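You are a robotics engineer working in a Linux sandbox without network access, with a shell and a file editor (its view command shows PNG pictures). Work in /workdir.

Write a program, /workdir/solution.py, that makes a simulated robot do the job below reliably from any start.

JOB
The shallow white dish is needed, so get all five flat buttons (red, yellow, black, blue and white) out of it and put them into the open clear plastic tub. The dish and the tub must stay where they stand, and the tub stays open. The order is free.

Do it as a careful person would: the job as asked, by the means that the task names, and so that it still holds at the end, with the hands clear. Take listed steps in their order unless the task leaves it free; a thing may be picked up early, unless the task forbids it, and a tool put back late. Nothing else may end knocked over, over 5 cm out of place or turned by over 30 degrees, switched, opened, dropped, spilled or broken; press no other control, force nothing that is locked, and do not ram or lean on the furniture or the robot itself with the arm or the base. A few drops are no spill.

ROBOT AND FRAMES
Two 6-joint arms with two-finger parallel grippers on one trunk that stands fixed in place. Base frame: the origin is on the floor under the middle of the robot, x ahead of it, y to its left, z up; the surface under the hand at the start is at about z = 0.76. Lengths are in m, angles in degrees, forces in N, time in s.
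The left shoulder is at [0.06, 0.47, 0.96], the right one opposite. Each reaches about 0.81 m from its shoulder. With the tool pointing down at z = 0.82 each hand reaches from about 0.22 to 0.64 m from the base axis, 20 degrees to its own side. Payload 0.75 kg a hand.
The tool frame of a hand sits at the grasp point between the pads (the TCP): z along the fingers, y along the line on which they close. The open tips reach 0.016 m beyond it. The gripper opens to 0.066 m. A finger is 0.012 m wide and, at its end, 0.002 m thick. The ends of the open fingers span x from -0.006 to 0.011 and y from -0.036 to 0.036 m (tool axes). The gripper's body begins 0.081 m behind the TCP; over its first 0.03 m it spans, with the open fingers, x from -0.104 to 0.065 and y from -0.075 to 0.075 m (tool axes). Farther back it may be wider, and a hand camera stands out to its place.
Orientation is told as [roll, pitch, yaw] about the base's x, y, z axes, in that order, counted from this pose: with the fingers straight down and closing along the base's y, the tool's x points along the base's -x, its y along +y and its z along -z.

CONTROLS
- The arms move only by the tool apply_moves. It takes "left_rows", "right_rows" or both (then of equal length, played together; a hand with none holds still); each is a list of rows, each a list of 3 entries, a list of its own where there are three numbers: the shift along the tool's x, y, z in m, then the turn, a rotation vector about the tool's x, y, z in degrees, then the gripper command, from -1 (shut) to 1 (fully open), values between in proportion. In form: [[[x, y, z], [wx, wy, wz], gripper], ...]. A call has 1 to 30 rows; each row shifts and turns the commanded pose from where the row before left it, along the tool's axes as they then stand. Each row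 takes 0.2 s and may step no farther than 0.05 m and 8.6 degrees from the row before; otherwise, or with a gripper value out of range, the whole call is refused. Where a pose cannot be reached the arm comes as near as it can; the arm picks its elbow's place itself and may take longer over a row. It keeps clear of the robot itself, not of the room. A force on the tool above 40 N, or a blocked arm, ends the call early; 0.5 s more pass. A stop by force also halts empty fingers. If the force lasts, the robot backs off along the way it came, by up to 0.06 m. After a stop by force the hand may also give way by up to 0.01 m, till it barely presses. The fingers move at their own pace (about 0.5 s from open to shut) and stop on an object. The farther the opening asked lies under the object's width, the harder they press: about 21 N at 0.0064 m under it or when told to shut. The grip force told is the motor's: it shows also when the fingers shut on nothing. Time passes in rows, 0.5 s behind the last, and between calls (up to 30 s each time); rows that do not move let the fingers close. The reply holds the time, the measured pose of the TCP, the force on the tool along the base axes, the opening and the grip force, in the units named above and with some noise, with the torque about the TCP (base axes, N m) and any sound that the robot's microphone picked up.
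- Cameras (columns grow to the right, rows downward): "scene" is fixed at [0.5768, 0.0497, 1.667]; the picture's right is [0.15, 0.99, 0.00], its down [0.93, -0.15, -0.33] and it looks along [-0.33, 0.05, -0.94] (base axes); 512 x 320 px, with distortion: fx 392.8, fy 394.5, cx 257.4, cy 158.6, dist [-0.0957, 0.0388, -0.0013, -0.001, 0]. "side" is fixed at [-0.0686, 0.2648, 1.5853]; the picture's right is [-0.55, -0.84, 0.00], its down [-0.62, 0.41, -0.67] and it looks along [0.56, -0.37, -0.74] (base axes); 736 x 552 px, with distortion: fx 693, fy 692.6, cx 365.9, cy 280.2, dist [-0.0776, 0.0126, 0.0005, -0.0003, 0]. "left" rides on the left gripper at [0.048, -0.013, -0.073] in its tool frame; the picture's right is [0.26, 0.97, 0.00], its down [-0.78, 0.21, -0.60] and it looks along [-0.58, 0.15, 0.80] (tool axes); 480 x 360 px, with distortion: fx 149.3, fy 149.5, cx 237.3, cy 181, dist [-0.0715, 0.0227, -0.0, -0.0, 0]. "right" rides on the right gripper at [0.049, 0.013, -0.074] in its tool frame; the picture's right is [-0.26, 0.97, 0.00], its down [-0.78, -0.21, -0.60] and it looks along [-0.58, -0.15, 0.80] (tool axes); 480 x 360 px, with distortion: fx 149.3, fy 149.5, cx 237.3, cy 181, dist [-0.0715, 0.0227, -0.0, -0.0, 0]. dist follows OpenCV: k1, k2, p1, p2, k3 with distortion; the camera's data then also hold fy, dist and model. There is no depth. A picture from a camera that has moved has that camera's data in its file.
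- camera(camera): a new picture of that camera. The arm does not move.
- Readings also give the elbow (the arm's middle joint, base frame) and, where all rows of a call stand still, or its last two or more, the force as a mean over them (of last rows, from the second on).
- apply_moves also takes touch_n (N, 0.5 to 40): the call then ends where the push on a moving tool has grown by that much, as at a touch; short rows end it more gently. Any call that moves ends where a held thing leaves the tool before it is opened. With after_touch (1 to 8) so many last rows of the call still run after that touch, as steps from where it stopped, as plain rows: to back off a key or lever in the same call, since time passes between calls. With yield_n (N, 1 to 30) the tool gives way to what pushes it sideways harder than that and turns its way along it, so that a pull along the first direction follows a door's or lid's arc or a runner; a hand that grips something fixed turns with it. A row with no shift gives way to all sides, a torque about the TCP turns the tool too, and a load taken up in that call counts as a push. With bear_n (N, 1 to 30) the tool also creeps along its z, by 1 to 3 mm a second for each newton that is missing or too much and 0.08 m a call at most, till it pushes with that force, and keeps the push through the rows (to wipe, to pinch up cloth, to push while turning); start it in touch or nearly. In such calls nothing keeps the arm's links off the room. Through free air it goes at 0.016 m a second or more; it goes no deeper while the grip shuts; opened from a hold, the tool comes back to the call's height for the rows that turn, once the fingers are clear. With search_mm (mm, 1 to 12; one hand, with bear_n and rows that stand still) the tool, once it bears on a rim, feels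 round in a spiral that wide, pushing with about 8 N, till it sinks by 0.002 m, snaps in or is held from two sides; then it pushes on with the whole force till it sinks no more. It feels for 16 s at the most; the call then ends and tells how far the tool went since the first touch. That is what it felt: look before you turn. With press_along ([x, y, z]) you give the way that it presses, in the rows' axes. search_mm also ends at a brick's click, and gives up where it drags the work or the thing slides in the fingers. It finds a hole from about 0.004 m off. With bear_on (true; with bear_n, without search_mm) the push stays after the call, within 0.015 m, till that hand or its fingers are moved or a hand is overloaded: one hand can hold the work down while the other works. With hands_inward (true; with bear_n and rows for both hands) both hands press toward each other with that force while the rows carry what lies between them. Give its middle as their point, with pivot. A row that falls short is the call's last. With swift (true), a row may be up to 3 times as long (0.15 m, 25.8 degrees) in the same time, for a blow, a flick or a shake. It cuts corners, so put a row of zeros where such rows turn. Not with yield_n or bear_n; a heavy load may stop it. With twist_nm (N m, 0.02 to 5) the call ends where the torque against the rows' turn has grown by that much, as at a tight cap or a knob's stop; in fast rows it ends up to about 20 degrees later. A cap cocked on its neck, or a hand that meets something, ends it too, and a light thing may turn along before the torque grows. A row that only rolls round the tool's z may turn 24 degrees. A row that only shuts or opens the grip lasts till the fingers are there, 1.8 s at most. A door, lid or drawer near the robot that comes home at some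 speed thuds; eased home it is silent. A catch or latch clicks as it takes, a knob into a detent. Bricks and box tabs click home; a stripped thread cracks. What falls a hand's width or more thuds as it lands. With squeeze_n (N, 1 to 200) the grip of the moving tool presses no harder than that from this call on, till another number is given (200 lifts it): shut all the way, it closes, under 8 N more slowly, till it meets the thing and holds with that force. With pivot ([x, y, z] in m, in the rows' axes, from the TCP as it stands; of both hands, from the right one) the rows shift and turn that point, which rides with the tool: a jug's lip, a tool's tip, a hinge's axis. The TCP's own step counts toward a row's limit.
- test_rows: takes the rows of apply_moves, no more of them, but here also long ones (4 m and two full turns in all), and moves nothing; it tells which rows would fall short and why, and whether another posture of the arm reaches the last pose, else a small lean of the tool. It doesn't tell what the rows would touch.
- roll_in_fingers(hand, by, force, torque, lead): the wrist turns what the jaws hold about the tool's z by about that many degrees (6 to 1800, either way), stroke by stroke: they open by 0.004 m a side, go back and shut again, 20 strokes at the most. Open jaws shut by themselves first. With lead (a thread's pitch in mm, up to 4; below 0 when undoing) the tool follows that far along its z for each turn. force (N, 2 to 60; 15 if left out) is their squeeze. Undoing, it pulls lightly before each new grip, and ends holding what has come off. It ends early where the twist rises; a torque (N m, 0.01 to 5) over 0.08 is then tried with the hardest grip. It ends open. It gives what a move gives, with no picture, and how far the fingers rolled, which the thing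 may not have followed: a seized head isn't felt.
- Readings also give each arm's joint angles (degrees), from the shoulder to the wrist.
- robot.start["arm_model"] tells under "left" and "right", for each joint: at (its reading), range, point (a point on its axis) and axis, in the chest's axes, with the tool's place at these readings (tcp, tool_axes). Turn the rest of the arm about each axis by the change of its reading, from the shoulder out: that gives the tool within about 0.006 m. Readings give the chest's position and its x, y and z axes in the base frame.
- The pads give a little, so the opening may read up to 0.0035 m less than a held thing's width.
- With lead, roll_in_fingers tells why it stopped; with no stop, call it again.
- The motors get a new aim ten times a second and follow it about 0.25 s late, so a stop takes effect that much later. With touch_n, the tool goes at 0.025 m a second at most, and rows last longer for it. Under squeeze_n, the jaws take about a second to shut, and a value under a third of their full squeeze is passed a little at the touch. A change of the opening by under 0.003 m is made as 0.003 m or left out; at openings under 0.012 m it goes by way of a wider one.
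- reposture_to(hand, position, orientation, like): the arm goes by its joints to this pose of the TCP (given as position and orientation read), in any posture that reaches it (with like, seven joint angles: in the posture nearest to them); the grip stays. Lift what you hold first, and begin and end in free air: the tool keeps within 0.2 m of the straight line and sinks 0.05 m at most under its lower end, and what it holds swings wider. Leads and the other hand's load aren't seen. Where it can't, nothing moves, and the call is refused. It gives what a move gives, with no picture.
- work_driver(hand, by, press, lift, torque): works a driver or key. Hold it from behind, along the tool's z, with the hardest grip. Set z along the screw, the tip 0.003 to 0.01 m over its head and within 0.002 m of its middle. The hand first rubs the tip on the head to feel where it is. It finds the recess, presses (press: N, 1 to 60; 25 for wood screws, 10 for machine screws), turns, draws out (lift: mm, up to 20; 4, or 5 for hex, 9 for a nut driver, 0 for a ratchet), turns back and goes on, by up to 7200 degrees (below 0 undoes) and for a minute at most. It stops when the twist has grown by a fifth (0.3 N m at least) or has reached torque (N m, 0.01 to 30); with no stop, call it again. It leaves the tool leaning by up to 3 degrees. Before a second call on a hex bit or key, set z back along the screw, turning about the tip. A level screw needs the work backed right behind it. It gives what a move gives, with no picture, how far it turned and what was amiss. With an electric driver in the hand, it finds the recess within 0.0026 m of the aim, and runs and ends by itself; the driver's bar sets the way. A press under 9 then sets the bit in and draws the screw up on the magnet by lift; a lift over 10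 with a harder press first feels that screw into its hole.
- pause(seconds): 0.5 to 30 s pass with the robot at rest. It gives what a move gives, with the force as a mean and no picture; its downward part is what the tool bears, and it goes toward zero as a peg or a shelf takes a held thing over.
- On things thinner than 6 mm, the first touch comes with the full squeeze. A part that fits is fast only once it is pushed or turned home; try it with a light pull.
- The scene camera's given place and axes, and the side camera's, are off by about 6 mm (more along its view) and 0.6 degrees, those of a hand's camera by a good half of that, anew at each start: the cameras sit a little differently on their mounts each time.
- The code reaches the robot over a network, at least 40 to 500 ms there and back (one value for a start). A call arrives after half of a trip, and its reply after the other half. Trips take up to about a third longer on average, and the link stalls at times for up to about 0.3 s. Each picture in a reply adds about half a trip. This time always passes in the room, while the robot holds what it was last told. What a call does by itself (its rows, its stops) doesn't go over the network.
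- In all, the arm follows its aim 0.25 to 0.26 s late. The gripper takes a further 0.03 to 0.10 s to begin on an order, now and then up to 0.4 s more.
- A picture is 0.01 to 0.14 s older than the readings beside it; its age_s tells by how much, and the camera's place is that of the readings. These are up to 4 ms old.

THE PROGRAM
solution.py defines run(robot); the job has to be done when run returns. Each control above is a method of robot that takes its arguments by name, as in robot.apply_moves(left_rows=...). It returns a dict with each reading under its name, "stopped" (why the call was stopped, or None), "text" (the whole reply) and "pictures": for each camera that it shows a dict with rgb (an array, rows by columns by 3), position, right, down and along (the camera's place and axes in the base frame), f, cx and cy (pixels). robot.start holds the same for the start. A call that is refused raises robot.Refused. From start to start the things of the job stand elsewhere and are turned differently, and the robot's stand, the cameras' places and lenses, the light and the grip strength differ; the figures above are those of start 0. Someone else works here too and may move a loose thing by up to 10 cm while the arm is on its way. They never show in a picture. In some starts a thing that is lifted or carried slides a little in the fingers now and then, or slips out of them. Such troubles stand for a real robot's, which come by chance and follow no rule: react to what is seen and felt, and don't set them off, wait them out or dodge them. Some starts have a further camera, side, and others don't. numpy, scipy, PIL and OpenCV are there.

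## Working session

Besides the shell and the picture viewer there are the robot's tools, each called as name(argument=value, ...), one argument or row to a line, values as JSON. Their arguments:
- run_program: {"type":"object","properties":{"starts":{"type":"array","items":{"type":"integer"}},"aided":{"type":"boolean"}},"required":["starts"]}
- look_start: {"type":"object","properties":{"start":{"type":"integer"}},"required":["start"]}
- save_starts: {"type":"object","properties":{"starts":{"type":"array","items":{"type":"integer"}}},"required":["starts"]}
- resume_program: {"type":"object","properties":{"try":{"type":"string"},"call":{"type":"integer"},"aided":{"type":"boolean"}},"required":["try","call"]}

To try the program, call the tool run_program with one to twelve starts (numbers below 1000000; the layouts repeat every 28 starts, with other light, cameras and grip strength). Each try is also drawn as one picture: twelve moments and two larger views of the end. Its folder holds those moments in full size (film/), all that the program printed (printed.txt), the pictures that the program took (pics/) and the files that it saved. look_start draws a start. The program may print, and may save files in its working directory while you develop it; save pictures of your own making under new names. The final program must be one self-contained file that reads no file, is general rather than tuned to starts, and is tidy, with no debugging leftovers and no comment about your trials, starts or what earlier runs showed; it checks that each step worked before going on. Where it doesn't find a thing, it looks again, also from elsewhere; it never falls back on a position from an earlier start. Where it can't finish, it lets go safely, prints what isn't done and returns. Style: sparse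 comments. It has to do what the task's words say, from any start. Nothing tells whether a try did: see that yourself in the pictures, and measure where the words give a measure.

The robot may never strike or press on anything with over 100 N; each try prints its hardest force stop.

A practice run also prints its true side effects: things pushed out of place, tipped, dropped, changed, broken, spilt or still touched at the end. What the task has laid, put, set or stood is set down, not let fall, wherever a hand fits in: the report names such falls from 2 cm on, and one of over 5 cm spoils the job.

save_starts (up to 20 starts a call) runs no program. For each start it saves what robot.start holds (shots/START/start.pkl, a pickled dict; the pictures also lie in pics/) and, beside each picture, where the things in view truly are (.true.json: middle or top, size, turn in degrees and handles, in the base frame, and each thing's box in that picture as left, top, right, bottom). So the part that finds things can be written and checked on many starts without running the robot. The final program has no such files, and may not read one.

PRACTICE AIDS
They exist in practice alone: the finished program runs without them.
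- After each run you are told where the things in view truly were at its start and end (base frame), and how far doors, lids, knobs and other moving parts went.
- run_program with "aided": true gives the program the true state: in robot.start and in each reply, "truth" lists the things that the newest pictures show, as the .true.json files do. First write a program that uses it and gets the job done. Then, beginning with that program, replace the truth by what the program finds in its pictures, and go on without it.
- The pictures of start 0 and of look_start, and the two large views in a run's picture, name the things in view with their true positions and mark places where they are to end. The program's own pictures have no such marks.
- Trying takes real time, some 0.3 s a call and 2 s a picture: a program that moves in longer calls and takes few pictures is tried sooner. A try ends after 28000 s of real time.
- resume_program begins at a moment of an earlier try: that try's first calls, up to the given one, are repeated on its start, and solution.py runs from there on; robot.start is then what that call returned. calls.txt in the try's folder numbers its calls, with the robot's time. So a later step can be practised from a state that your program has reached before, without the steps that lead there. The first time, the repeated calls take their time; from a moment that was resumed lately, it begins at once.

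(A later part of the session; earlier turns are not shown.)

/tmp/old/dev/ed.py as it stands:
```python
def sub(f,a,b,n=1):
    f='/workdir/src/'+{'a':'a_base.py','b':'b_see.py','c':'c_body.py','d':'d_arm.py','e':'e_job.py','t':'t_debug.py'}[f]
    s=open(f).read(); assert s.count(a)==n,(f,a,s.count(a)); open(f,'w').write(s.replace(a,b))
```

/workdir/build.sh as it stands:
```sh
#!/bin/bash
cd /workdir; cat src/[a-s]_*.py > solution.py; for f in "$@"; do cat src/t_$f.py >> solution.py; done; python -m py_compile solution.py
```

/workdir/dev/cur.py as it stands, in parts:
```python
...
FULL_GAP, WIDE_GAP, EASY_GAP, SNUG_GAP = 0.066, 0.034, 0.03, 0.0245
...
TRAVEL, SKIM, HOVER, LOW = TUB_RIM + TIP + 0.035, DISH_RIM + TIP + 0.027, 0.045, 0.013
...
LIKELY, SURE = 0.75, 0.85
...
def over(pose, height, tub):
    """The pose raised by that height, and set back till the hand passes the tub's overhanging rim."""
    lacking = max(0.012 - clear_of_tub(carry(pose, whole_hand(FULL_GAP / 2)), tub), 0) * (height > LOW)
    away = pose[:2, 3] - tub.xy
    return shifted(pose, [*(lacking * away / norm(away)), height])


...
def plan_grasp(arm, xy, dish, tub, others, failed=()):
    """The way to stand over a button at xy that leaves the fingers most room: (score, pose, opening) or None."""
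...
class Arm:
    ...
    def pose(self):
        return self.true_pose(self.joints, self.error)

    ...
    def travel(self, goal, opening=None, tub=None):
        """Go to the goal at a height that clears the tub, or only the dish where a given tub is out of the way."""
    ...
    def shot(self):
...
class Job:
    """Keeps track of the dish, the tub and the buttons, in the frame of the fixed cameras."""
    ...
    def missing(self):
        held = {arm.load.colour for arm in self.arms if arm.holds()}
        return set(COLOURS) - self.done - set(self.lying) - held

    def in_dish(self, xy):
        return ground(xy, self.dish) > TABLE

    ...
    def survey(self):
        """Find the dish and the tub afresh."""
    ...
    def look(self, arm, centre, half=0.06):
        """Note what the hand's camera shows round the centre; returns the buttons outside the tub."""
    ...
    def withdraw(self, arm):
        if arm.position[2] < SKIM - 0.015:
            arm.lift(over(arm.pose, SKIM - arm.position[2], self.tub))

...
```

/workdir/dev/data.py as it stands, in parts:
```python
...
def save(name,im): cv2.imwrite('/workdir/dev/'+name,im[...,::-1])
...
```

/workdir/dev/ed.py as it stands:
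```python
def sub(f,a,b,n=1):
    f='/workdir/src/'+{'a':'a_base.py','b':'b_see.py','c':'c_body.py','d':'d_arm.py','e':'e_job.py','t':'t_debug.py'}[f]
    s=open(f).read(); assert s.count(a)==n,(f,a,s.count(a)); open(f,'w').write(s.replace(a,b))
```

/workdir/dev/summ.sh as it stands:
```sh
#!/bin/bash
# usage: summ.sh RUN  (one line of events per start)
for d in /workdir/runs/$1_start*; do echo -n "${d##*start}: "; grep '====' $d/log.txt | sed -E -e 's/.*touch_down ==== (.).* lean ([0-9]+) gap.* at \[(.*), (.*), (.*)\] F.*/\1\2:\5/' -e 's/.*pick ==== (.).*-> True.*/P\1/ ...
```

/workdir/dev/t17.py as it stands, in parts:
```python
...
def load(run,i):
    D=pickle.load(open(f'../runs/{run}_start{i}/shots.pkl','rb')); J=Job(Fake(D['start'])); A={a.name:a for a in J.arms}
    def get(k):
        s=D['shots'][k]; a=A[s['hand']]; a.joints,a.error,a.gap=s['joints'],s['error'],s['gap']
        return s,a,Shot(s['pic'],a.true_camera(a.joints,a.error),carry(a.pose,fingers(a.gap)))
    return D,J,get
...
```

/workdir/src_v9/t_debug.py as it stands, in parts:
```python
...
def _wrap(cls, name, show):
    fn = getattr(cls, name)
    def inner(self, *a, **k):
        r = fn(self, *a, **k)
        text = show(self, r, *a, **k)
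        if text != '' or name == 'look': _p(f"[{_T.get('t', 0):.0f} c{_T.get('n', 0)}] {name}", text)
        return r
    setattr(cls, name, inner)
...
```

View /workdir/runs/056_start240/film.png

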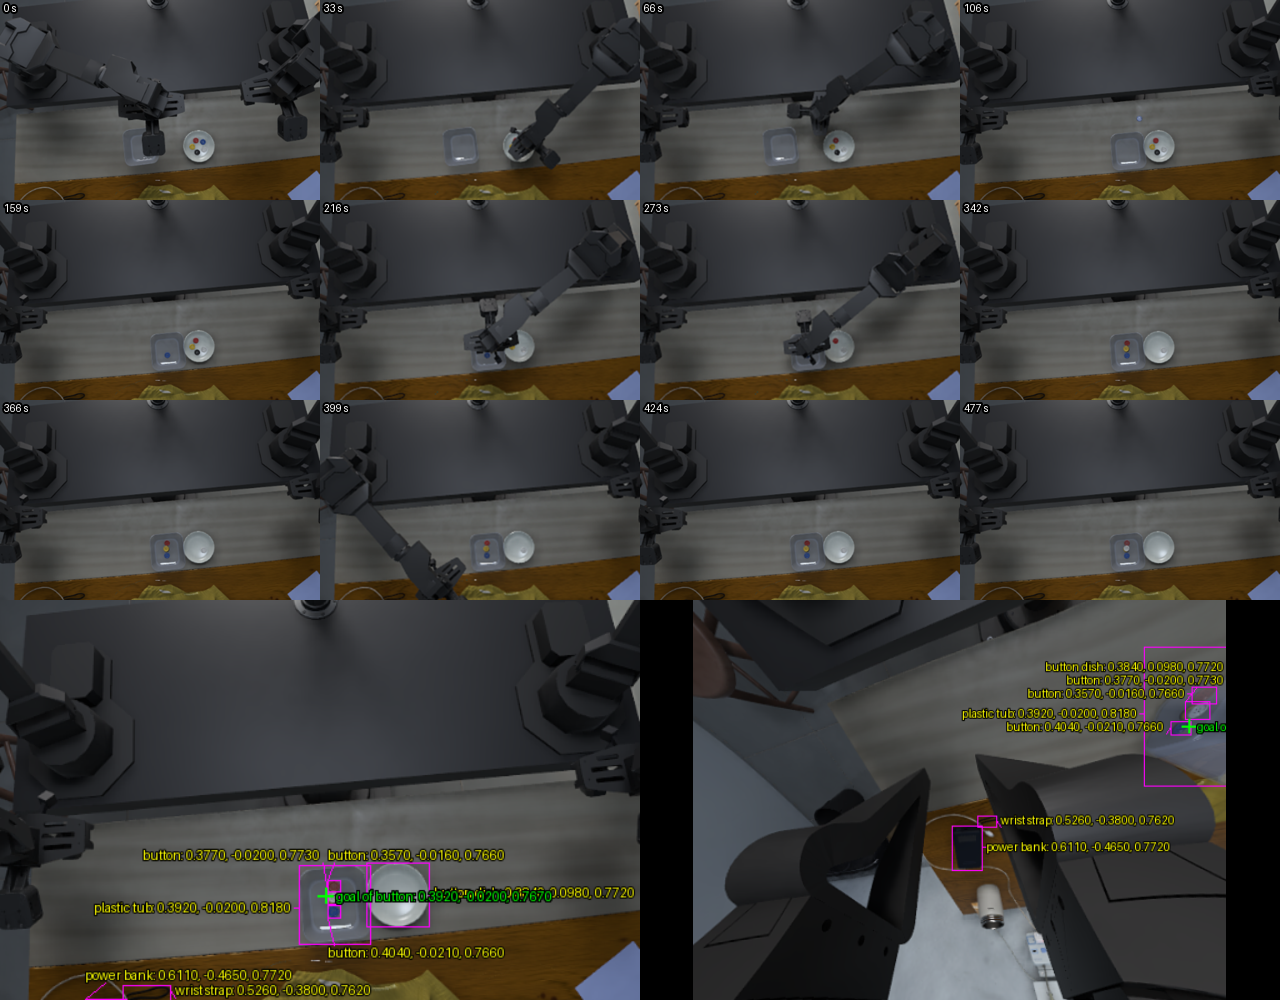

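View /workdir/runs/056_start243/film.png

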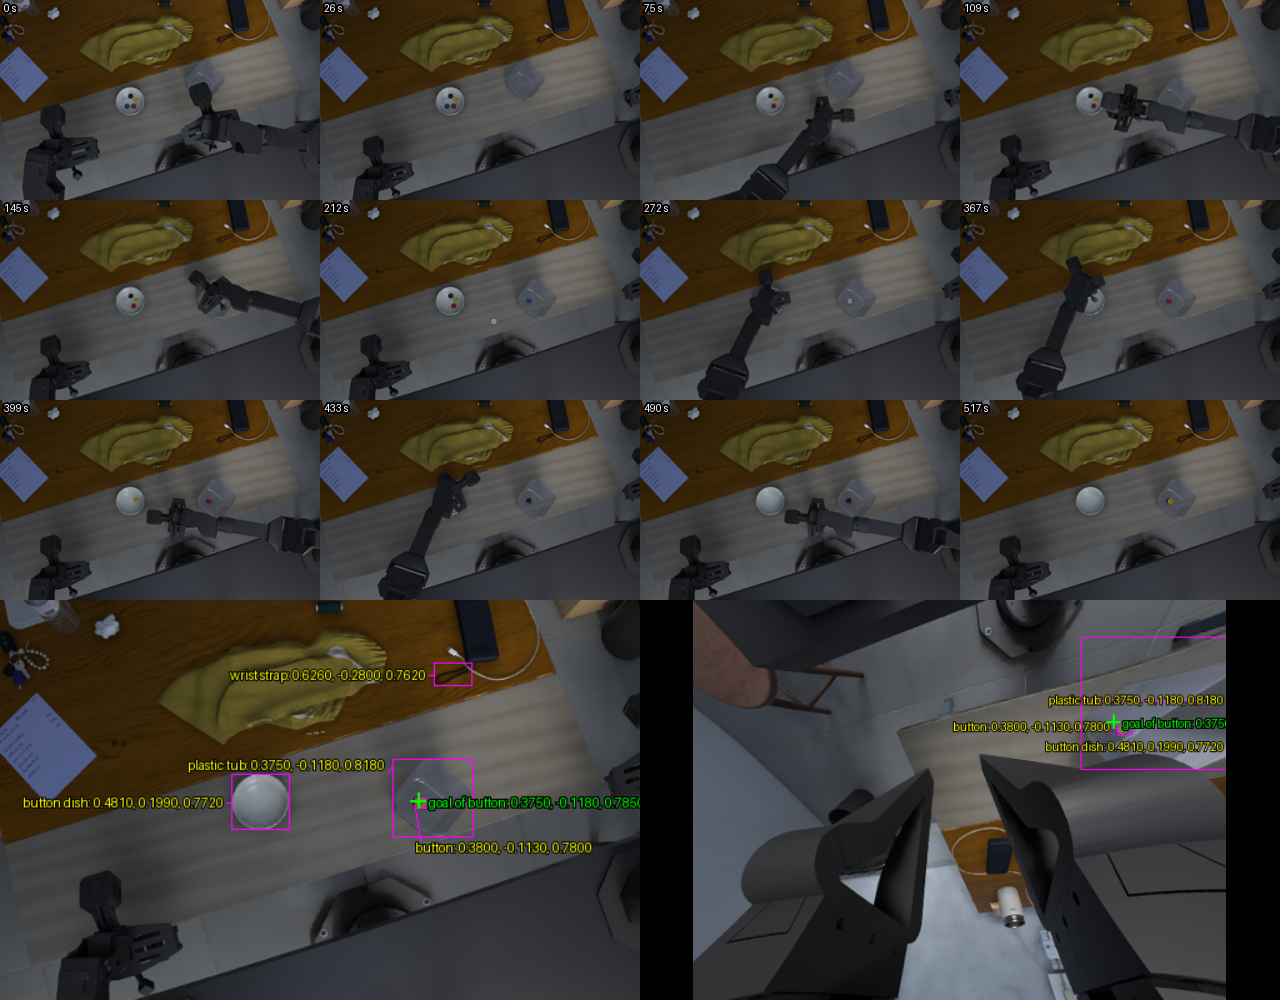

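```bash
cd /workdir/dev; python - <<'E'
import json,glob
for s,(a,b) in {240:(64,82),243:(70,87)}.items():
    print(s,[(f.split('/')[-1][:-5],round(json.load(open(f))['position'][2],3)) for f in sorted(glob.glob(f'../runs/056_start{s}/pics/*t.json')) if a<int(f.split('/')[-1][:3])<b])
E
ls ../runs/056_start240/pics | grep png | tail -62 | sed 's/.png//' | tr '\n' ' '
```

```text
240 [('067_right', 0.996), ('069_right', 0.997), ('072_right', 0.999), ('074_right', 0.995), ('077_right', 0.999), ('079_right', 0.961)]
243 [('073_right', 0.995), ('075_right', 1.001), ('078_right', 1.001), ('080_right', 0.994), ('082_right', 1.005), ('085_right', 0.961)]
201_left 203_scene 205_left 207_left 208_scene 210_left 228_left 233_left 235_scene 237_left 239_scene 240_scene 241_side 243_left 245_scene 246_scene 247_side 249_left 250_left 252_left 254_scene 255_scene 256_side 258_left 259_left 261_left 263_scene 264_scene 265_side 267_left 268_left 271_right 272_right 274_right 275_right 277_right 278_right 280_right 281_right 284_right 285_right 288_left 289_left 291_left 292_left 294_left 295_left 297_left 298_left 300_left 303_scene 304_scene 305_side 307_left 308_left 310_left 312_left 313_scene 315_left 335_left 339_left 341_scene 
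```

```bash
cd /workdir/dev; python - <<'E'
from PIL import Image
d='../runs/056_start240/pics/'
names=['243_left','249_left','252_left','261_left','300_left','307_left','310_left','312_left']
W=Image.new('RGB',(1280,720))
for i,n in enumerate(names):
    im=Image.open(d+n+'.png').convert('RGB').crop((160,70,320,250)).resize((320,360),Image.BICUBIC); W.paste(im,(i%4*320,i//4*360))
W.save('z.png')
E
```

```text
(no output)
```

View /workdir/dev/z.png

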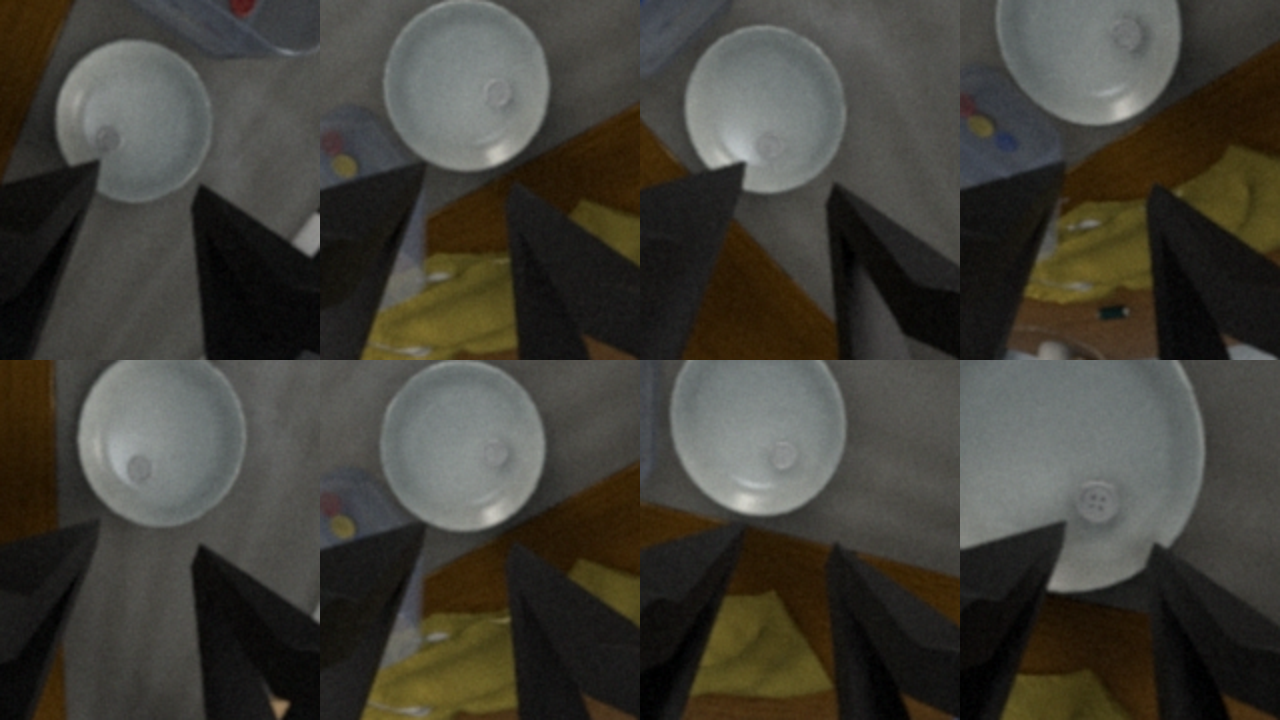

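```bash
cd /workdir/dev; cat > f7.py <<'E'
from ed import sub
sub('e', '''            doubtful = height > HOVER and self.lying[colour].score < SURE
''', '''            doubtful = height > HOVER and self.lying[colour].score < SURE and not self.in_dish(xy)
''')
sub('e', '''        self.unfound = missing

''', '''        for arm in self.arms:
            if arm.anchor and self.missing() == missing and self.survey():
                self.peer(arm)
        self.unfound = self.missing()

    def peer(self, arm):
        """Look into the dish from close by, where white on white shows better."""
        plan = plan_grasp(arm, self.dish.xy, self.dish, self.tub, ())
        if plan and arm.travel(over(plan[1], HOVER, self.tub), EASY_GAP):
            self.look(arm, self.dish.xy)
        self.withdraw(arm)

''')
sub('t', '''_run = run
''', '''_wrap(Job, "peer", lambda j, r, a: f"==== PEER {sorted(j.lying)}")
_run = run
''')
E
python f7.py; cat > ../src/t_top.py <<'E'


# Test only: the white button is invisible from afar, and forgotten once the other four are in the tub.
_pale = pale_rims
def pale_rims(shot, *a):
    return _pale(shot, *a) if shot.pose[2, 3] < 0.95 else []
_step = Job.step
_forgot = []
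def _s(j):
    if len(j.done) == 4 and not _forgot and "white" in j.lying and j.in_dish(j.lying["white"].xy):
        _forgot.append(j.lying.pop("white"))
    return _step(j)
Job.step = _s
_choose = Job.choose
def _c(j):
    hid = j.lying.pop("white") if len(j.done) < 4 and "white" in j.lying and len(j.lying) > 1 else None
    r = _choose(j)
    if hid: j.lying["white"] = hid
    return r
Job.choose = _c
E
cd ..; ./build.sh debug top; echo ok
```

```text
ok
```

run_program(
  starts=[240,235,9,229],
  aided=true,
)

```text
start 240: the program ran to its end; ended at 610 s after 427 calls; force stops 0; side effects: none; picture: runs/057_start240/film.png
truly, at the start (base frame, m): button middle [0.38, 0.077, 0.766], turned -90.0 degrees; plastic tub middle [0.366, -0.107, 0.818], turned 92.0 degrees; button middle [0.358, 0.093, 0.766], turned -90.0 degrees; button middle [0.402, 0.093, 0.766], turned -90.0 degrees; button middle [0.366, 0.119, 0.766], turned -90.0 degrees; button middle [0.394, 0.119, 0.766], turned -90.0 degrees; button dish middle [0.38, 0.1, 0.772], turned -90.0 degrees; threaded needle middle [0.491, -0.053, 0.76], turned -9.0 degrees; sewing thread middle [0.535, -0.218, 0.76]
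truly, at the end (base frame, m): button middle [0.382, -0.104, 0.777], turned -124.0 degrees; plastic tub middle [0.366, -0.107, 0.818], turned 93.0 degrees; button middle [0.387, -0.103, 0.78], turned -149.0 degrees; wrist strap middle [0.526, -0.38, 0.762]; charging cable plug middle [0.575, -0.398, 0.763], turned -54.0 degrees; button dish middle [0.384, 0.093, 0.772], turned -90.0 degrees; sewing thread middle [0.535, -0.218, 0.76]; power bank middle [0.611, -0.465, 0.772], turned -101.0 degrees
All buttons are in the tub.

start 235: the program ran to its end; ended at 508 s after 313 calls; force stops 0; side effects: none; picture: runs/057_start235/film.png
truly, at the start (base frame, m): button middle [0.38, 0.077, 0.766], turned -90.0 degrees; plastic tub middle [0.397, -0.061, 0.818], turned -178.0 degrees; button middle [0.358, 0.093, 0.766], turned -90.0 degrees; button middle [0.402, 0.093, 0.766], turned -90.0 degrees; button middle [0.366, 0.119, 0.766], turned -90.0 degrees; button middle [0.394, 0.119, 0.766], turned -90.0 degrees; button dish middle [0.38, 0.1, 0.772], turned -90.0 degrees; sewing thread middle [0.535, -0.218, 0.76]
truly, at the end (base frame, m): button middle [0.385, -0.078, 0.773], turned 24.0 degrees; plastic tub middle [0.398, -0.063, 0.818], turned -178.0 degrees; button middle [0.383, -0.072, 0.769], turned 112.0 degrees; button middle [0.421, -0.066, 0.766], turned 133.0 degrees; button middle [0.383, -0.071, 0.777], turned 26.0 degrees; wrist strap middle [0.526, -0.38, 0.762]; charging cable plug middle [0.575, -0.398, 0.763], turned -54.0 degrees; button dish middle [0.377, 0.094, 0.772], turned -83.0 degrees; sewing thread middle [0.535, -0.218, 0.76]; power bank middle [0.611, -0.465, 0.772], turned -101.0 degrees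; handwritten list middle [0.644, 0.527, 0.76], its own corners [[0.517, 0.541, 0.76], [0.588, 0.412, 0.76], [0.772, 0.512, 0.76], [0.701, 0.642, 0.76]], 100% lying open
Move cut short: stopped in row 6 (left hand): the held thing left the tool.
All buttons are in the tub.

start 9: the program ran to its end; ended at 717 s after 442 calls; force stops 0; side effects: none; picture: runs/057_start9/film.png
truly, at the start (base frame, m): button middle [0.43, 0.027, 0.766], turned -90.0 degrees; plastic tub middle [0.442, -0.102, 0.818], turned -52.0 degrees; button middle [0.408, 0.043, 0.766], turned -90.0 degrees; button middle [0.452, 0.043, 0.766], turned -90.0 degrees; button middle [0.416, 0.069, 0.766], turned -90.0 degrees; button middle [0.444, 0.069, 0.766], turned -90.0 degrees; button dish middle [0.43, 0.05, 0.772], turned -90.0 degrees
truly, at the end (base frame, m): button middle [0.448, -0.094, 0.776], turned -112.0 degrees; plastic tub middle [0.442, -0.102, 0.818], turned -52.0 degrees; button middle [0.455, -0.09, 0.769], turned 178.0 degrees; button middle [0.45, -0.093, 0.773], turned 93.0 degrees; button middle [0.453, -0.091, 0.78], turned 98.0 degrees; wrist strap middle [0.576, -0.43, 0.762]; sewing thread middle [0.585, -0.268, 0.76]; charging cable plug middle [0.625, -0.448, 0.763], turned -54.0 degrees
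Move cut short: stopped in row 4 (left hand): the held thing left the tool.
Move cut short: stopped in row 5 (left hand): the held thing left the tool.
All buttons are in the tub.

start 229: the program ran to its end; ended at 582 s after 338 calls; force stops 0; side effects: none; picture: runs/057_start229/film.png
truly, at the start (base frame, m): button middle [0.38, -0.023, 0.766], turned -90.0 degrees; plastic tub middle [0.355, -0.17, 0.818], turned 117.0 degrees; button middle [0.358, -0.007, 0.766], turned -90.0 degrees; button middle [0.402, -0.007, 0.766], turned -90.0 degrees; button middle [0.366, 0.019, 0.766], turned -90.0 degrees; button middle [0.394, 0.019, 0.766], turned -90.0 degrees; button dish middle [0.38, 0.0, 0.772], turned -90.0 degrees; sewing thread middle [0.535, -0.318, 0.76]
truly, at the end (base frame, m): plastic tub middle [0.354, -0.17, 0.818], turned 117.0 degrees; button middle [0.368, -0.164, 0.777], turned -157.0 degrees; button middle [0.365, -0.162, 0.78], turned -117.0 degrees; wrist strap middle [0.526, -0.48, 0.762]; sewing thread middle [0.535, -0.318, 0.76]; charging cable plug middle [0.575, -0.498, 0.763], turned -54.0 degrees; power bank middle [0.611, -0.565, 0.772], turned -101.0 degrees; handwritten list middle [0.644, 0.427, 0.76], its own corners [[0.517, 0.441, 0.76], [0.588, 0.312, 0.76], [0.772, 0.412, 0.76], [0.701, 0.542, 0.76]], 100% lying open
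truly, parts that move: blue door tag turns from -35 (shut) to 35 (open) degrees: -0 at the start, -0 to -0 on the way, -0 at the end
All buttons are in the tub.
```

```bash
cd /workdir/dev; ./summ.sh 057 | sed -E 's/\[[0-9]+ c[0-9]+\] unload ==== at \[[^]]*\] F \[[^]]*\]/u/g; s/\[[0-9]+ c[0-9]+\] peer ==== //g; s/T[0-9]+:-?0\.[0-9] //g'; grep -n "peer" -B4 -A14 ../runs/057_start229/log.txt | cut -c1-150 | head -24
```

```text
229: tub(355,-170) dish(380,0) search cr HELD MISSr-blue NOTUB MISSr-black T0:-1.0 u Pr dish(383,1) D cl u Pl S T0:1.0 Pr D T5:-1.1 u Pr dish(388,1) D u Pl S Pr D PEER ['white'] search u Pr dish(392,-2) D 
235: tub(397,-61) dish(380,100) search cl T0:-1.2 u Pl dish(384,95) D u Pl D u Pl dish(386,93) D u Pl SLIP D search DISMISS-black MISSl-black search dish(386,94) HELD HELD MISSl-black dish(375,95) u HELD Pl tub(398,-63) D search DISMISS-white NOCAL PEER ['white'] search u Pl dish(377,94) D 
240: tub(366,-107) dish(380,100) search cl u Pl dish(383,96) S cr T0:2.7 Pr D u HELD Pl dish(383,94) S Pr D u Pl S Pr D u Pl T0:1.4 S Pr D PEER ['white'] search u Pl S Pr D 
9: tub(442,-102) dish(430,50) search cl T0:6.9 u Pl dish(435,43) S cr Pr D T10:1.2 u Pl T0:1.2 S Pr D u Pl SLIP F0:32.5 S Pr D u Pl SLIP S search u Pl dish(432,43) S Pr D PEER [] PEER ['white'] search u Pl dish(434,41) S HELD Pr D 
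427-[532 c307] move r to [398.6, -0.7, 927.0] yaw 53 lean 0 err [-2.8, 0.9, 4.7] rot [5.5, -4.6, 0.3] gap 30.4 F [-14.7, -23.9, -3.5]  
428-[534 c308] move r to [398.6, -0.7, 825.0] yaw 53 lean 0 err [1.4, -2.0, -1.7] rot [0.1, -0.2, 0.0] gap 30.4 F [-16.6, -23.3, 2.2]  
429-[534 c309] shot 88
430-[534 c309] look white[408.2, 16.3]0.66
431:[534 c309] peer ==== PEER ['white']
432-[534 c309] search ==== lying [('white', [408.2, 16.3])] done ['black', 'blue', 'red', 'yellow']
433-[538 c310] move r to [409.2, 17.6, 927.0] yaw 53 lean 5 err [0.3, 2.7, -1.3] rot [6.8, -4.9, -0.4] gap 34.4 F [20.7, 28.2, 2.6]  
434-[538 c311] shot 89
435-[538 c311] look 
436-[541 c312] move r to [408.4, 16.7, 826.2] yaw 53 lean 10 err [-3.0, -1.7, 0.1] rot [-0.3, 0.1, 0.4] gap 34.4 F [-10.9, -13.1, 2.5]  
437-[541 c313] shot 90
438-[541 c313] calibrate r n46 j [-0.0, -0.1, 0.6, 1.7, 0.6, 0.2] s [16.7, -7.8, -0.4, -2.8, -1.3, -6.7] [0.1, -0.2, -0.0] rms 0.53
439-[541 c313] look white[408.0, 16.1]0.71
440-[541 c314] check_tub past the arm [362.0, -168.1] 0.58 1.028 
441-[545 c315] move r to [409.1, 17.4, 793.7] yaw 53 lean 5 err [-0.8, -0.1, 3.5] rot [0.5, -0.2, -0.1] gap 34.4 F [-16.7, -24.8, 1.5]  
442-[545 c316] shot 91
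443-[545 c316] calibrate r n47 j [-0.0, -0.1, 0.5, 1.7, 0.7, 0.2] s [16.7, -7.9, -0.4, -2.7, -1.3, -6.6] [0.1, -0.2, -0.0] rms 0.53
444-[545 c316] look white[408.2, 16.3]0.67
445-[548 c317] move r to [409.3, 17.6, 789.7] yaw 53 lean 5 err [3.6, 2.8, 2.1] rot [0.3, -0.1, -0.1] gap 34.4 F [-13.2, -19.1, 3.7]  
```

```bash
cd /workdir; mv src/t_top.py dev/blind_top.py; ./build.sh; cp solution.py dev/final_e.py; cp -r src src_v10; diff dev/final_d.py solution.py; awk 'length>120' solution.py | wc -l; grep -c "open(\|pickle\|truth\|_wrap" solution.py; tail -4 solution.py
```

```text
888c888,898
<         self.unfound = missing
---
>         for arm in self.arms:
>             if arm.anchor and self.missing() == missing and self.survey():
>                 self.peer(arm)
>         self.unfound = self.missing()
> 
>     def peer(self, arm):
>         """Look into the dish from close by, where white on white shows better."""
>         plan = plan_grasp(arm, self.dish.xy, self.dish, self.tub, ())
>         if plan and arm.travel(over(plan[1], HOVER, self.tub), EASY_GAP):
>             self.look(arm, self.dish.xy)
>         self.withdraw(arm)
948c958
<             doubtful = height > HOVER and self.lying[colour].score < SURE
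---
>             doubtful = height > HOVER and self.lying[colour].score < SURE and not self.in_dish(xy)
0
0


def run(robot):
    Job(robot).run()
```

run_program(
  starts=[248,249,250,251,252,253,254,255,256,257,258,259],
)

```text
start 248: the program ran to its end; ended at 304 s after 199 calls; force stops 0; side effects: none; picture: runs/058_start248/film.png
truly, at the start (base frame, m): button middle [0.43, 0.127, 0.766], turned -90.0 degrees; plastic tub middle [0.37, -0.055, 0.818], turned -130.0 degrees; button middle [0.408, 0.143, 0.766], turned -90.0 degrees; button middle [0.452, 0.143, 0.766], turned -90.0 degrees; button middle [0.416, 0.169, 0.766], turned -90.0 degrees; button middle [0.444, 0.169, 0.766], turned -90.0 degrees; button dish middle [0.43, 0.15, 0.772], turned -90.0 degrees; threaded needle middle [0.541, -0.003, 0.76], turned -9.0 degrees; sewing thread middle [0.585, -0.168, 0.76]
truly, at the end (base frame, m): button middle [0.377, -0.052, 0.773], turned 74.0 degrees; plastic tub middle [0.37, -0.055, 0.818], turned -130.0 degrees; button middle [0.378, -0.049, 0.766], turned 27.0 degrees; button middle [0.376, -0.05, 0.777], turned -17.0 degrees; button middle [0.379, -0.068, 0.768], turned -13.0 degrees; button middle [0.374, -0.043, 0.769], turned 66.0 degrees; button dish middle [0.432, 0.148, 0.772], turned -90.0 degrees; wrist strap middle [0.576, -0.33, 0.762]; charging cable plug middle [0.625, -0.348, 0.763], turned -54.0 degrees; power bank middle [0.661, -0.415, 0.772], turned -101.0 degrees
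All buttons are in the tub.

start 249: the program ran to its end; ended at 468 s after 331 calls; force stops 0; side effects: none; picture: runs/058_start249/film.png
truly, at the start (base frame, m): button middle [0.43, 0.127, 0.766], turned -90.0 degrees; plastic tub middle [0.443, -0.145, 0.818], turned -41.0 degrees; button middle [0.408, 0.143, 0.766], turned -90.0 degrees; button middle [0.452, 0.143, 0.766], turned -90.0 degrees; button middle [0.416, 0.169, 0.766], turned -90.0 degrees; button middle [0.444, 0.169, 0.766], turned -90.0 degrees; button dish middle [0.43, 0.15, 0.772], turned -90.0 degrees; threaded needle middle [0.541, -0.003, 0.76], turned -9.0 degrees
truly, at the end (base frame, m): button middle [0.454, -0.134, 0.773], turned -47.0 degrees; plastic tub middle [0.443, -0.145, 0.818], turned -40.0 degrees; button middle [0.459, -0.135, 0.769], turned -154.0 degrees; button middle [0.454, -0.13, 0.776], turned -131.0 degrees; button middle [0.454, -0.134, 0.766], turned 161.0 degrees; button middle [0.453, -0.134, 0.78], turned -54.0 degrees; button dish middle [0.437, 0.142, 0.772], turned -89.0 degrees; wrist strap middle [0.576, -0.33, 0.762]; charging cable plug middle [0.625, -0.348, 0.763], turned -54.0 degrees; power bank middle [0.661, -0.415, 0.772], turned -101.0 degrees
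All buttons are in the tub.

start 250: the program ran to its end; ended at 268 s after 176 calls; force stops 0; side effects: none; picture: runs/058_start250/film.png
truly, at the start (base frame, m): button middle [0.38, 0.077, 0.766], turned -90.0 degrees; plastic tub middle [0.344, -0.097, 0.818], turned -10.0 degrees; button middle [0.358, 0.093, 0.766], turned -90.0 degrees; button middle [0.402, 0.093, 0.766], turned -90.0 degrees; button middle [0.366, 0.119, 0.766], turned -90.0 degrees; button middle [0.394, 0.119, 0.766], turned -90.0 degrees; button dish middle [0.38, 0.1, 0.772], turned -90.0 degrees; threaded needle middle [0.491, -0.053, 0.76], turned -9.0 degrees; sewing thread middle [0.535, -0.218, 0.76]
truly, at the end (base frame, m): button middle [0.358, -0.106, 0.769], turned -61.0 degrees; plastic tub middle [0.345, -0.098, 0.818], turned -10.0 degrees; button middle [0.346, -0.085, 0.769], turned 3.0 degrees; button middle [0.351, -0.089, 0.773], turned 12.0 degrees; button middle [0.355, -0.097, 0.766], turned -49.0 degrees; button middle [0.338, -0.065, 0.766], turned 7.0 degrees; wrist strap middle [0.526, -0.38, 0.762]; charging cable plug middle [0.575, -0.398, 0.763], turned -54.0 degrees; button dish middle [0.384, 0.097, 0.772], turned -90.0 degrees; sewing thread middle [0.535, -0.218, 0.76]; power bank middle [0.611, -0.465, 0.772], turned -101.0 degrees
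All buttons are in the tub.

start 251: the program ran to its end; ended at 535 s after 365 calls; force stops 0; side effects: none; picture: runs/058_start251/film.png
truly, at the start (base frame, m): button middle [0.43, 0.027, 0.766], turned -90.0 degrees; plastic tub middle [0.453, -0.173, 0.818], turned 12.0 degrees; button middle [0.408, 0.043, 0.766], turned -90.0 degrees; button middle [0.452, 0.043, 0.766], turned -90.0 degrees; button middle [0.416, 0.069, 0.766], turned -90.0 degrees; button middle [0.444, 0.069, 0.766], turned -90.0 degrees; button dish middle [0.43, 0.05, 0.772], turned -90.0 degrees
truly, at the end (base frame, m): button middle [0.45, -0.159, 0.777], turned -2.0 degrees; plastic tub middle [0.453, -0.173, 0.818], turned 12.0 degrees; button middle [0.449, -0.157, 0.769], turned -80.0 degrees; button middle [0.451, -0.158, 0.78], turned -103.0 degrees; button middle [0.451, -0.156, 0.766], turned -156.0 degrees; button middle [0.451, -0.159, 0.773], turned -20.0 degrees; wrist strap middle [0.576, -0.43, 0.762]; sewing thread middle [0.585, -0.268, 0.76]; charging cable plug middle [0.625, -0.448, 0.763], turned -54.0 degrees; button dish middle [0.435, 0.048, 0.772], turned -90.0 degrees
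All buttons are in the tub.

start 252: the program ran to its end; ended at 292 s after 175 calls; force stops 0; side effects: none; picture: runs/058_start252/film.png
truly, at the start (base frame, m): button middle [0.43, 0.127, 0.766], turned -90.0 degrees; plastic tub middle [0.383, -0.044, 0.818], turned 152.0 degrees; button middle [0.408, 0.143, 0.766], turned -90.0 degrees; button middle [0.452, 0.143, 0.766], turned -90.0 degrees; button middle [0.416, 0.169, 0.766], turned -90.0 degrees; button middle [0.444, 0.169, 0.766], turned -90.0 degrees; button dish middle [0.43, 0.15, 0.772], turned -90.0 degrees; sewing thread middle [0.585, -0.168, 0.76]
truly, at the end (base frame, m): button middle [0.39, -0.051, 0.769], turned -3.0 degrees; plastic tub middle [0.383, -0.044, 0.818], turned 152.0 degrees; button middle [0.385, -0.046, 0.766], turned 136.0 degrees; button middle [0.365, -0.026, 0.766], turned -9.0 degrees; button middle [0.389, -0.048, 0.773], turned 93.0 degrees; button middle [0.396, -0.053, 0.776], turned 174.0 degrees; button dish middle [0.433, 0.146, 0.772], turned -90.0 degrees; wrist strap middle [0.576, -0.33, 0.762]; charging cable plug middle [0.625, -0.348, 0.763], turned -54.0 degrees; power bank middle [0.661, -0.415, 0.772], turned -101.0 degrees
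All buttons are in the tub.

start 253: the program ran to its end; ended at 474 s after 350 calls; force stops 0; side effects: none; picture: runs/058_start253/film.png
truly, at the start (base frame, m): button middle [0.43, 0.127, 0.766], turned -90.0 degrees; plastic tub middle [0.379, -0.107, 0.818], turned 132.0 degrees; button middle [0.408, 0.143, 0.766], turned -90.0 degrees; button middle [0.452, 0.143, 0.766], turned -90.0 degrees; button middle [0.416, 0.169, 0.766], turned -90.0 degrees; button middle [0.444, 0.169, 0.766], turned -90.0 degrees; button dish middle [0.43, 0.15, 0.772], turned -90.0 degrees; threaded needle middle [0.541, -0.003, 0.76], turned -9.0 degrees
truly, at the end (base frame, m): button middle [0.388, -0.097, 0.773], turned -22.0 degrees; plastic tub middle [0.379, -0.107, 0.818], turned 133.0 degrees; button middle [0.391, -0.096, 0.769], turned -122.0 degrees; button middle [0.388, -0.1, 0.777], turned 172.0 degrees; button middle [0.391, -0.094, 0.766], turned -91.0 degrees; button middle [0.391, -0.095, 0.78], turned -107.0 degrees; button dish middle [0.429, 0.148, 0.772], turned -90.0 degrees; wrist strap middle [0.576, -0.33, 0.762]; charging cable plug middle [0.625, -0.348, 0.763], turned -54.0 degrees; power bank middle [0.661, -0.415, 0.772], turned -101.0 degrees; sewing thread middle [0.585, -0.168, 0.76]
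All buttons are in the tub.

start 254: the program ran to its end; ended at 666 s after 382 calls; force stops 0; side effects: none; picture: runs/058_start254/film.png
truly, at the start (base frame, m): button middle [0.38, 0.077, 0.766], turned -90.0 degrees; plastic tub middle [0.368, -0.209, 0.818], turned 32.0 degrees; button middle [0.358, 0.093, 0.766], turned -90.0 degrees; button middle [0.402, 0.093, 0.766], turned -90.0 degrees; button middle [0.366, 0.119, 0.766], turned -90.0 degrees; button middle [0.394, 0.119, 0.766], turned -90.0 degrees; button dish middle [0.38, 0.1, 0.772], turned -90.0 degrees; threaded needle middle [0.491, -0.053, 0.76], turned -9.0 degrees; sewing thread middle [0.535, -0.218, 0.76]
truly, at the end (base frame, m): button middle [0.363, -0.195, 0.773], turned -33.0 degrees; plastic tub middle [0.369, -0.208, 0.818], turned 32.0 degrees; button middle [0.363, -0.195, 0.769], turned -138.0 degrees; button middle [0.36, -0.195, 0.777], turned -109.0 degrees; button middle [0.362, -0.197, 0.766], turned -87.0 degrees; button middle [0.361, -0.194, 0.78], turned 19.0 degrees; wrist strap middle [0.526, -0.38, 0.762]; charging cable plug middle [0.575, -0.398, 0.763], turned -54.0 degrees; sewing thread middle [0.535, -0.218, 0.76]; button dish middle [0.388, 0.092, 0.772], turned -90.0 degrees; power bank middle [0.611, -0.465, 0.772], turned -101.0 degrees
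All buttons are in the tub.

start 255: the program ran to its end; ended at 298 s after 164 calls; force stops 0; side effects: none; picture: runs/058_start255/film.png
truly, at the start (base frame, m): button middle [0.38, -0.023, 0.766], turned -90.0 degrees; plastic tub middle [0.318, -0.183, 0.818], turned -14.0 degrees; button middle [0.358, -0.007, 0.766], turned -90.0 degrees; button middle [0.402, -0.007, 0.766], turned -90.0 degrees; button middle [0.366, 0.019, 0.766], turned -90.0 degrees; button middle [0.394, 0.019, 0.766], turned -90.0 degrees; button dish middle [0.38, 0.0, 0.772], turned -90.0 degrees
truly, at the end (base frame, m): button middle [0.34, -0.156, 0.768], turned -103.0 degrees; plastic tub middle [0.319, -0.182, 0.818], turned -14.0 degrees; button middle [0.318, -0.175, 0.769], turned 5.0 degrees; button middle [0.328, -0.146, 0.769], turned -2.0 degrees; button middle [0.322, -0.167, 0.766], turned -53.0 degrees; button middle [0.318, -0.172, 0.773], turned -66.0 degrees; wrist strap middle [0.526, -0.48, 0.762]; sewing thread middle [0.535, -0.318, 0.76]; charging cable plug middle [0.575, -0.498, 0.763], turned -54.0 degrees; power bank middle [0.611, -0.565, 0.772], turned -101.0 degrees; handwritten list middle [0.644, 0.427, 0.76], its own corners [[0.517, 0.441, 0.76], [0.588, 0.312, 0.76], [0.772, 0.412, 0.76], [0.701, 0.542, 0.76]], 100% lying open
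All buttons are in the tub.

start 256: the program ran to its end; ended at 294 s after 190 calls; force stops 0; side effects: none; picture: runs/058_start256/film.png
truly, at the start (base frame, m): button middle [0.43, 0.127, 0.766], turned -90.0 degrees; plastic tub middle [0.406, -0.053, 0.818], turned 52.0 degrees; button middle [0.408, 0.143, 0.766], turned -90.0 degrees; button middle [0.452, 0.143, 0.766], turned -90.0 degrees; button middle [0.416, 0.169, 0.766], turned -90.0 degrees; button middle [0.444, 0.169, 0.766], turned -90.0 degrees; button dish middle [0.43, 0.15, 0.772], turned -90.0 degrees
truly, at the end (base frame, m): button middle [0.413, -0.044, 0.769], turned -172.0 degrees; plastic tub middle [0.406, -0.053, 0.818], turned 52.0 degrees; button middle [0.404, -0.045, 0.766], turned 64.0 degrees; button middle [0.418, -0.061, 0.772], turned 0.0 degrees; button middle [0.442, -0.065, 0.766], turned 82.0 degrees; button middle [0.421, -0.06, 0.766], turned 60.0 degrees; button dish middle [0.438, 0.15, 0.772], turned -90.0 degrees; wrist strap middle [0.576, -0.33, 0.762]; charging cable plug middle [0.625, -0.348, 0.763], turned -54.0 degrees
All buttons are in the tub.

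start 257: the program ran to its end; ended at 292 s after 167 calls; force stops 0; side effects: none; picture: runs/058_start257/film.png
truly, at the start (base frame, m): button middle [0.38, -0.023, 0.766], turned -90.0 degrees; plastic tub middle [0.355, -0.17, 0.818], turned 117.0 degrees; button middle [0.358, -0.007, 0.766], turned -90.0 degrees; button middle [0.402, -0.007, 0.766], turned -90.0 degrees; button middle [0.366, 0.019, 0.766], turned -90.0 degrees; button middle [0.394, 0.019, 0.766], turned -90.0 degrees; button dish middle [0.38, 0.0, 0.772], turned -90.0 degrees
truly, at the end (base frame, m): button middle [0.371, -0.163, 0.777], turned -138.0 degrees; plastic tub middle [0.355, -0.17, 0.818], turned 117.0 degrees; button middle [0.367, -0.165, 0.769], turned -65.0 degrees; button middle [0.366, -0.164, 0.78], turned -50.0 degrees; button middle [0.369, -0.164, 0.766], turned -103.0 degrees; button middle [0.366, -0.164, 0.773], turned -138.0 degrees; wrist strap middle [0.526, -0.48, 0.762]; sewing thread middle [0.535, -0.318, 0.76]; charging cable plug middle [0.575, -0.498, 0.763], turned -54.0 degrees; power bank middle [0.611, -0.565, 0.772], turned -101.0 degrees; handwritten list middle [0.644, 0.427, 0.76], its own corners [[0.517, 0.441, 0.76], [0.588, 0.312, 0.76], [0.772, 0.412, 0.76], [0.701, 0.542, 0.76]], 100% lying open
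All buttons are in the tub.

start 258: the program ran to its end; ended at 524 s after 364 calls; force stops 0; side effects: none; picture: runs/058_start258/film.png
truly, at the start (base frame, m): button middle [0.38, 0.077, 0.766], turned -90.0 degrees; plastic tub middle [0.39, -0.133, 0.818], turned 7.0 degrees; button middle [0.358, 0.093, 0.766], turned -90.0 degrees; button middle [0.402, 0.093, 0.766], turned -90.0 degrees; button middle [0.366, 0.119, 0.766], turned -90.0 degrees; button middle [0.394, 0.119, 0.766], turned -90.0 degrees; button dish middle [0.38, 0.1, 0.772], turned -90.0 degrees; sewing thread middle [0.535, -0.218, 0.76]
truly, at the end (base frame, m): button middle [0.392, -0.145, 0.766], turned 145.0 degrees; plastic tub middle [0.39, -0.133, 0.818], turned 7.0 degrees; button middle [0.392, -0.12, 0.766], turned 111.0 degrees; button middle [0.392, -0.12, 0.777], turned 70.0 degrees; button middle [0.388, -0.12, 0.769], turned 64.0 degrees; button middle [0.389, -0.115, 0.773], turned 131.0 degrees; wrist strap middle [0.526, -0.38, 0.762]; button dish middle [0.385, 0.098, 0.772], turned -91.0 degrees; sewing thread middle [0.535, -0.218, 0.76]; power bank middle [0.611, -0.465, 0.772], turned -101.0 degrees
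All buttons are in the tub.

start 259: the program ran to its end; ended at 267 s after 182 calls; force stops 0; side effects: none; picture: runs/058_start259/film.png
truly, at the start (base frame, m): button middle [0.43, 0.127, 0.766], turned -90.0 degrees; plastic tub middle [0.305, -0.032, 0.818], turned 55.0 degrees; button middle [0.408, 0.143, 0.766], turned -90.0 degrees; button middle [0.452, 0.143, 0.766], turned -90.0 degrees; button middle [0.416, 0.169, 0.766], turned -90.0 degrees; button middle [0.444, 0.169, 0.766], turned -90.0 degrees; button dish middle [0.43, 0.15, 0.772], turned -90.0 degrees
truly, at the end (base frame, m): button middle [0.322, -0.045, 0.766], turned -147.0 degrees; plastic tub middle [0.308, -0.037, 0.818], turned 55.0 degrees; button middle [0.303, -0.042, 0.768], turned -163.0 degrees; button middle [0.334, -0.06, 0.768], turned -106.0 degrees; button middle [0.318, -0.044, 0.772], turned -85.0 degrees; button middle [0.337, -0.036, 0.769], turned -25.0 degrees; button dish middle [0.435, 0.15, 0.772], turned -89.0 degrees; wrist strap middle [0.576, -0.33, 0.762]; charging cable plug middle [0.625, -0.348, 0.763], turned -54.0 degrees; power bank middle [0.661, -0.415, 0.772], turned -101.0 degrees
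All buttons are in the tub.
```

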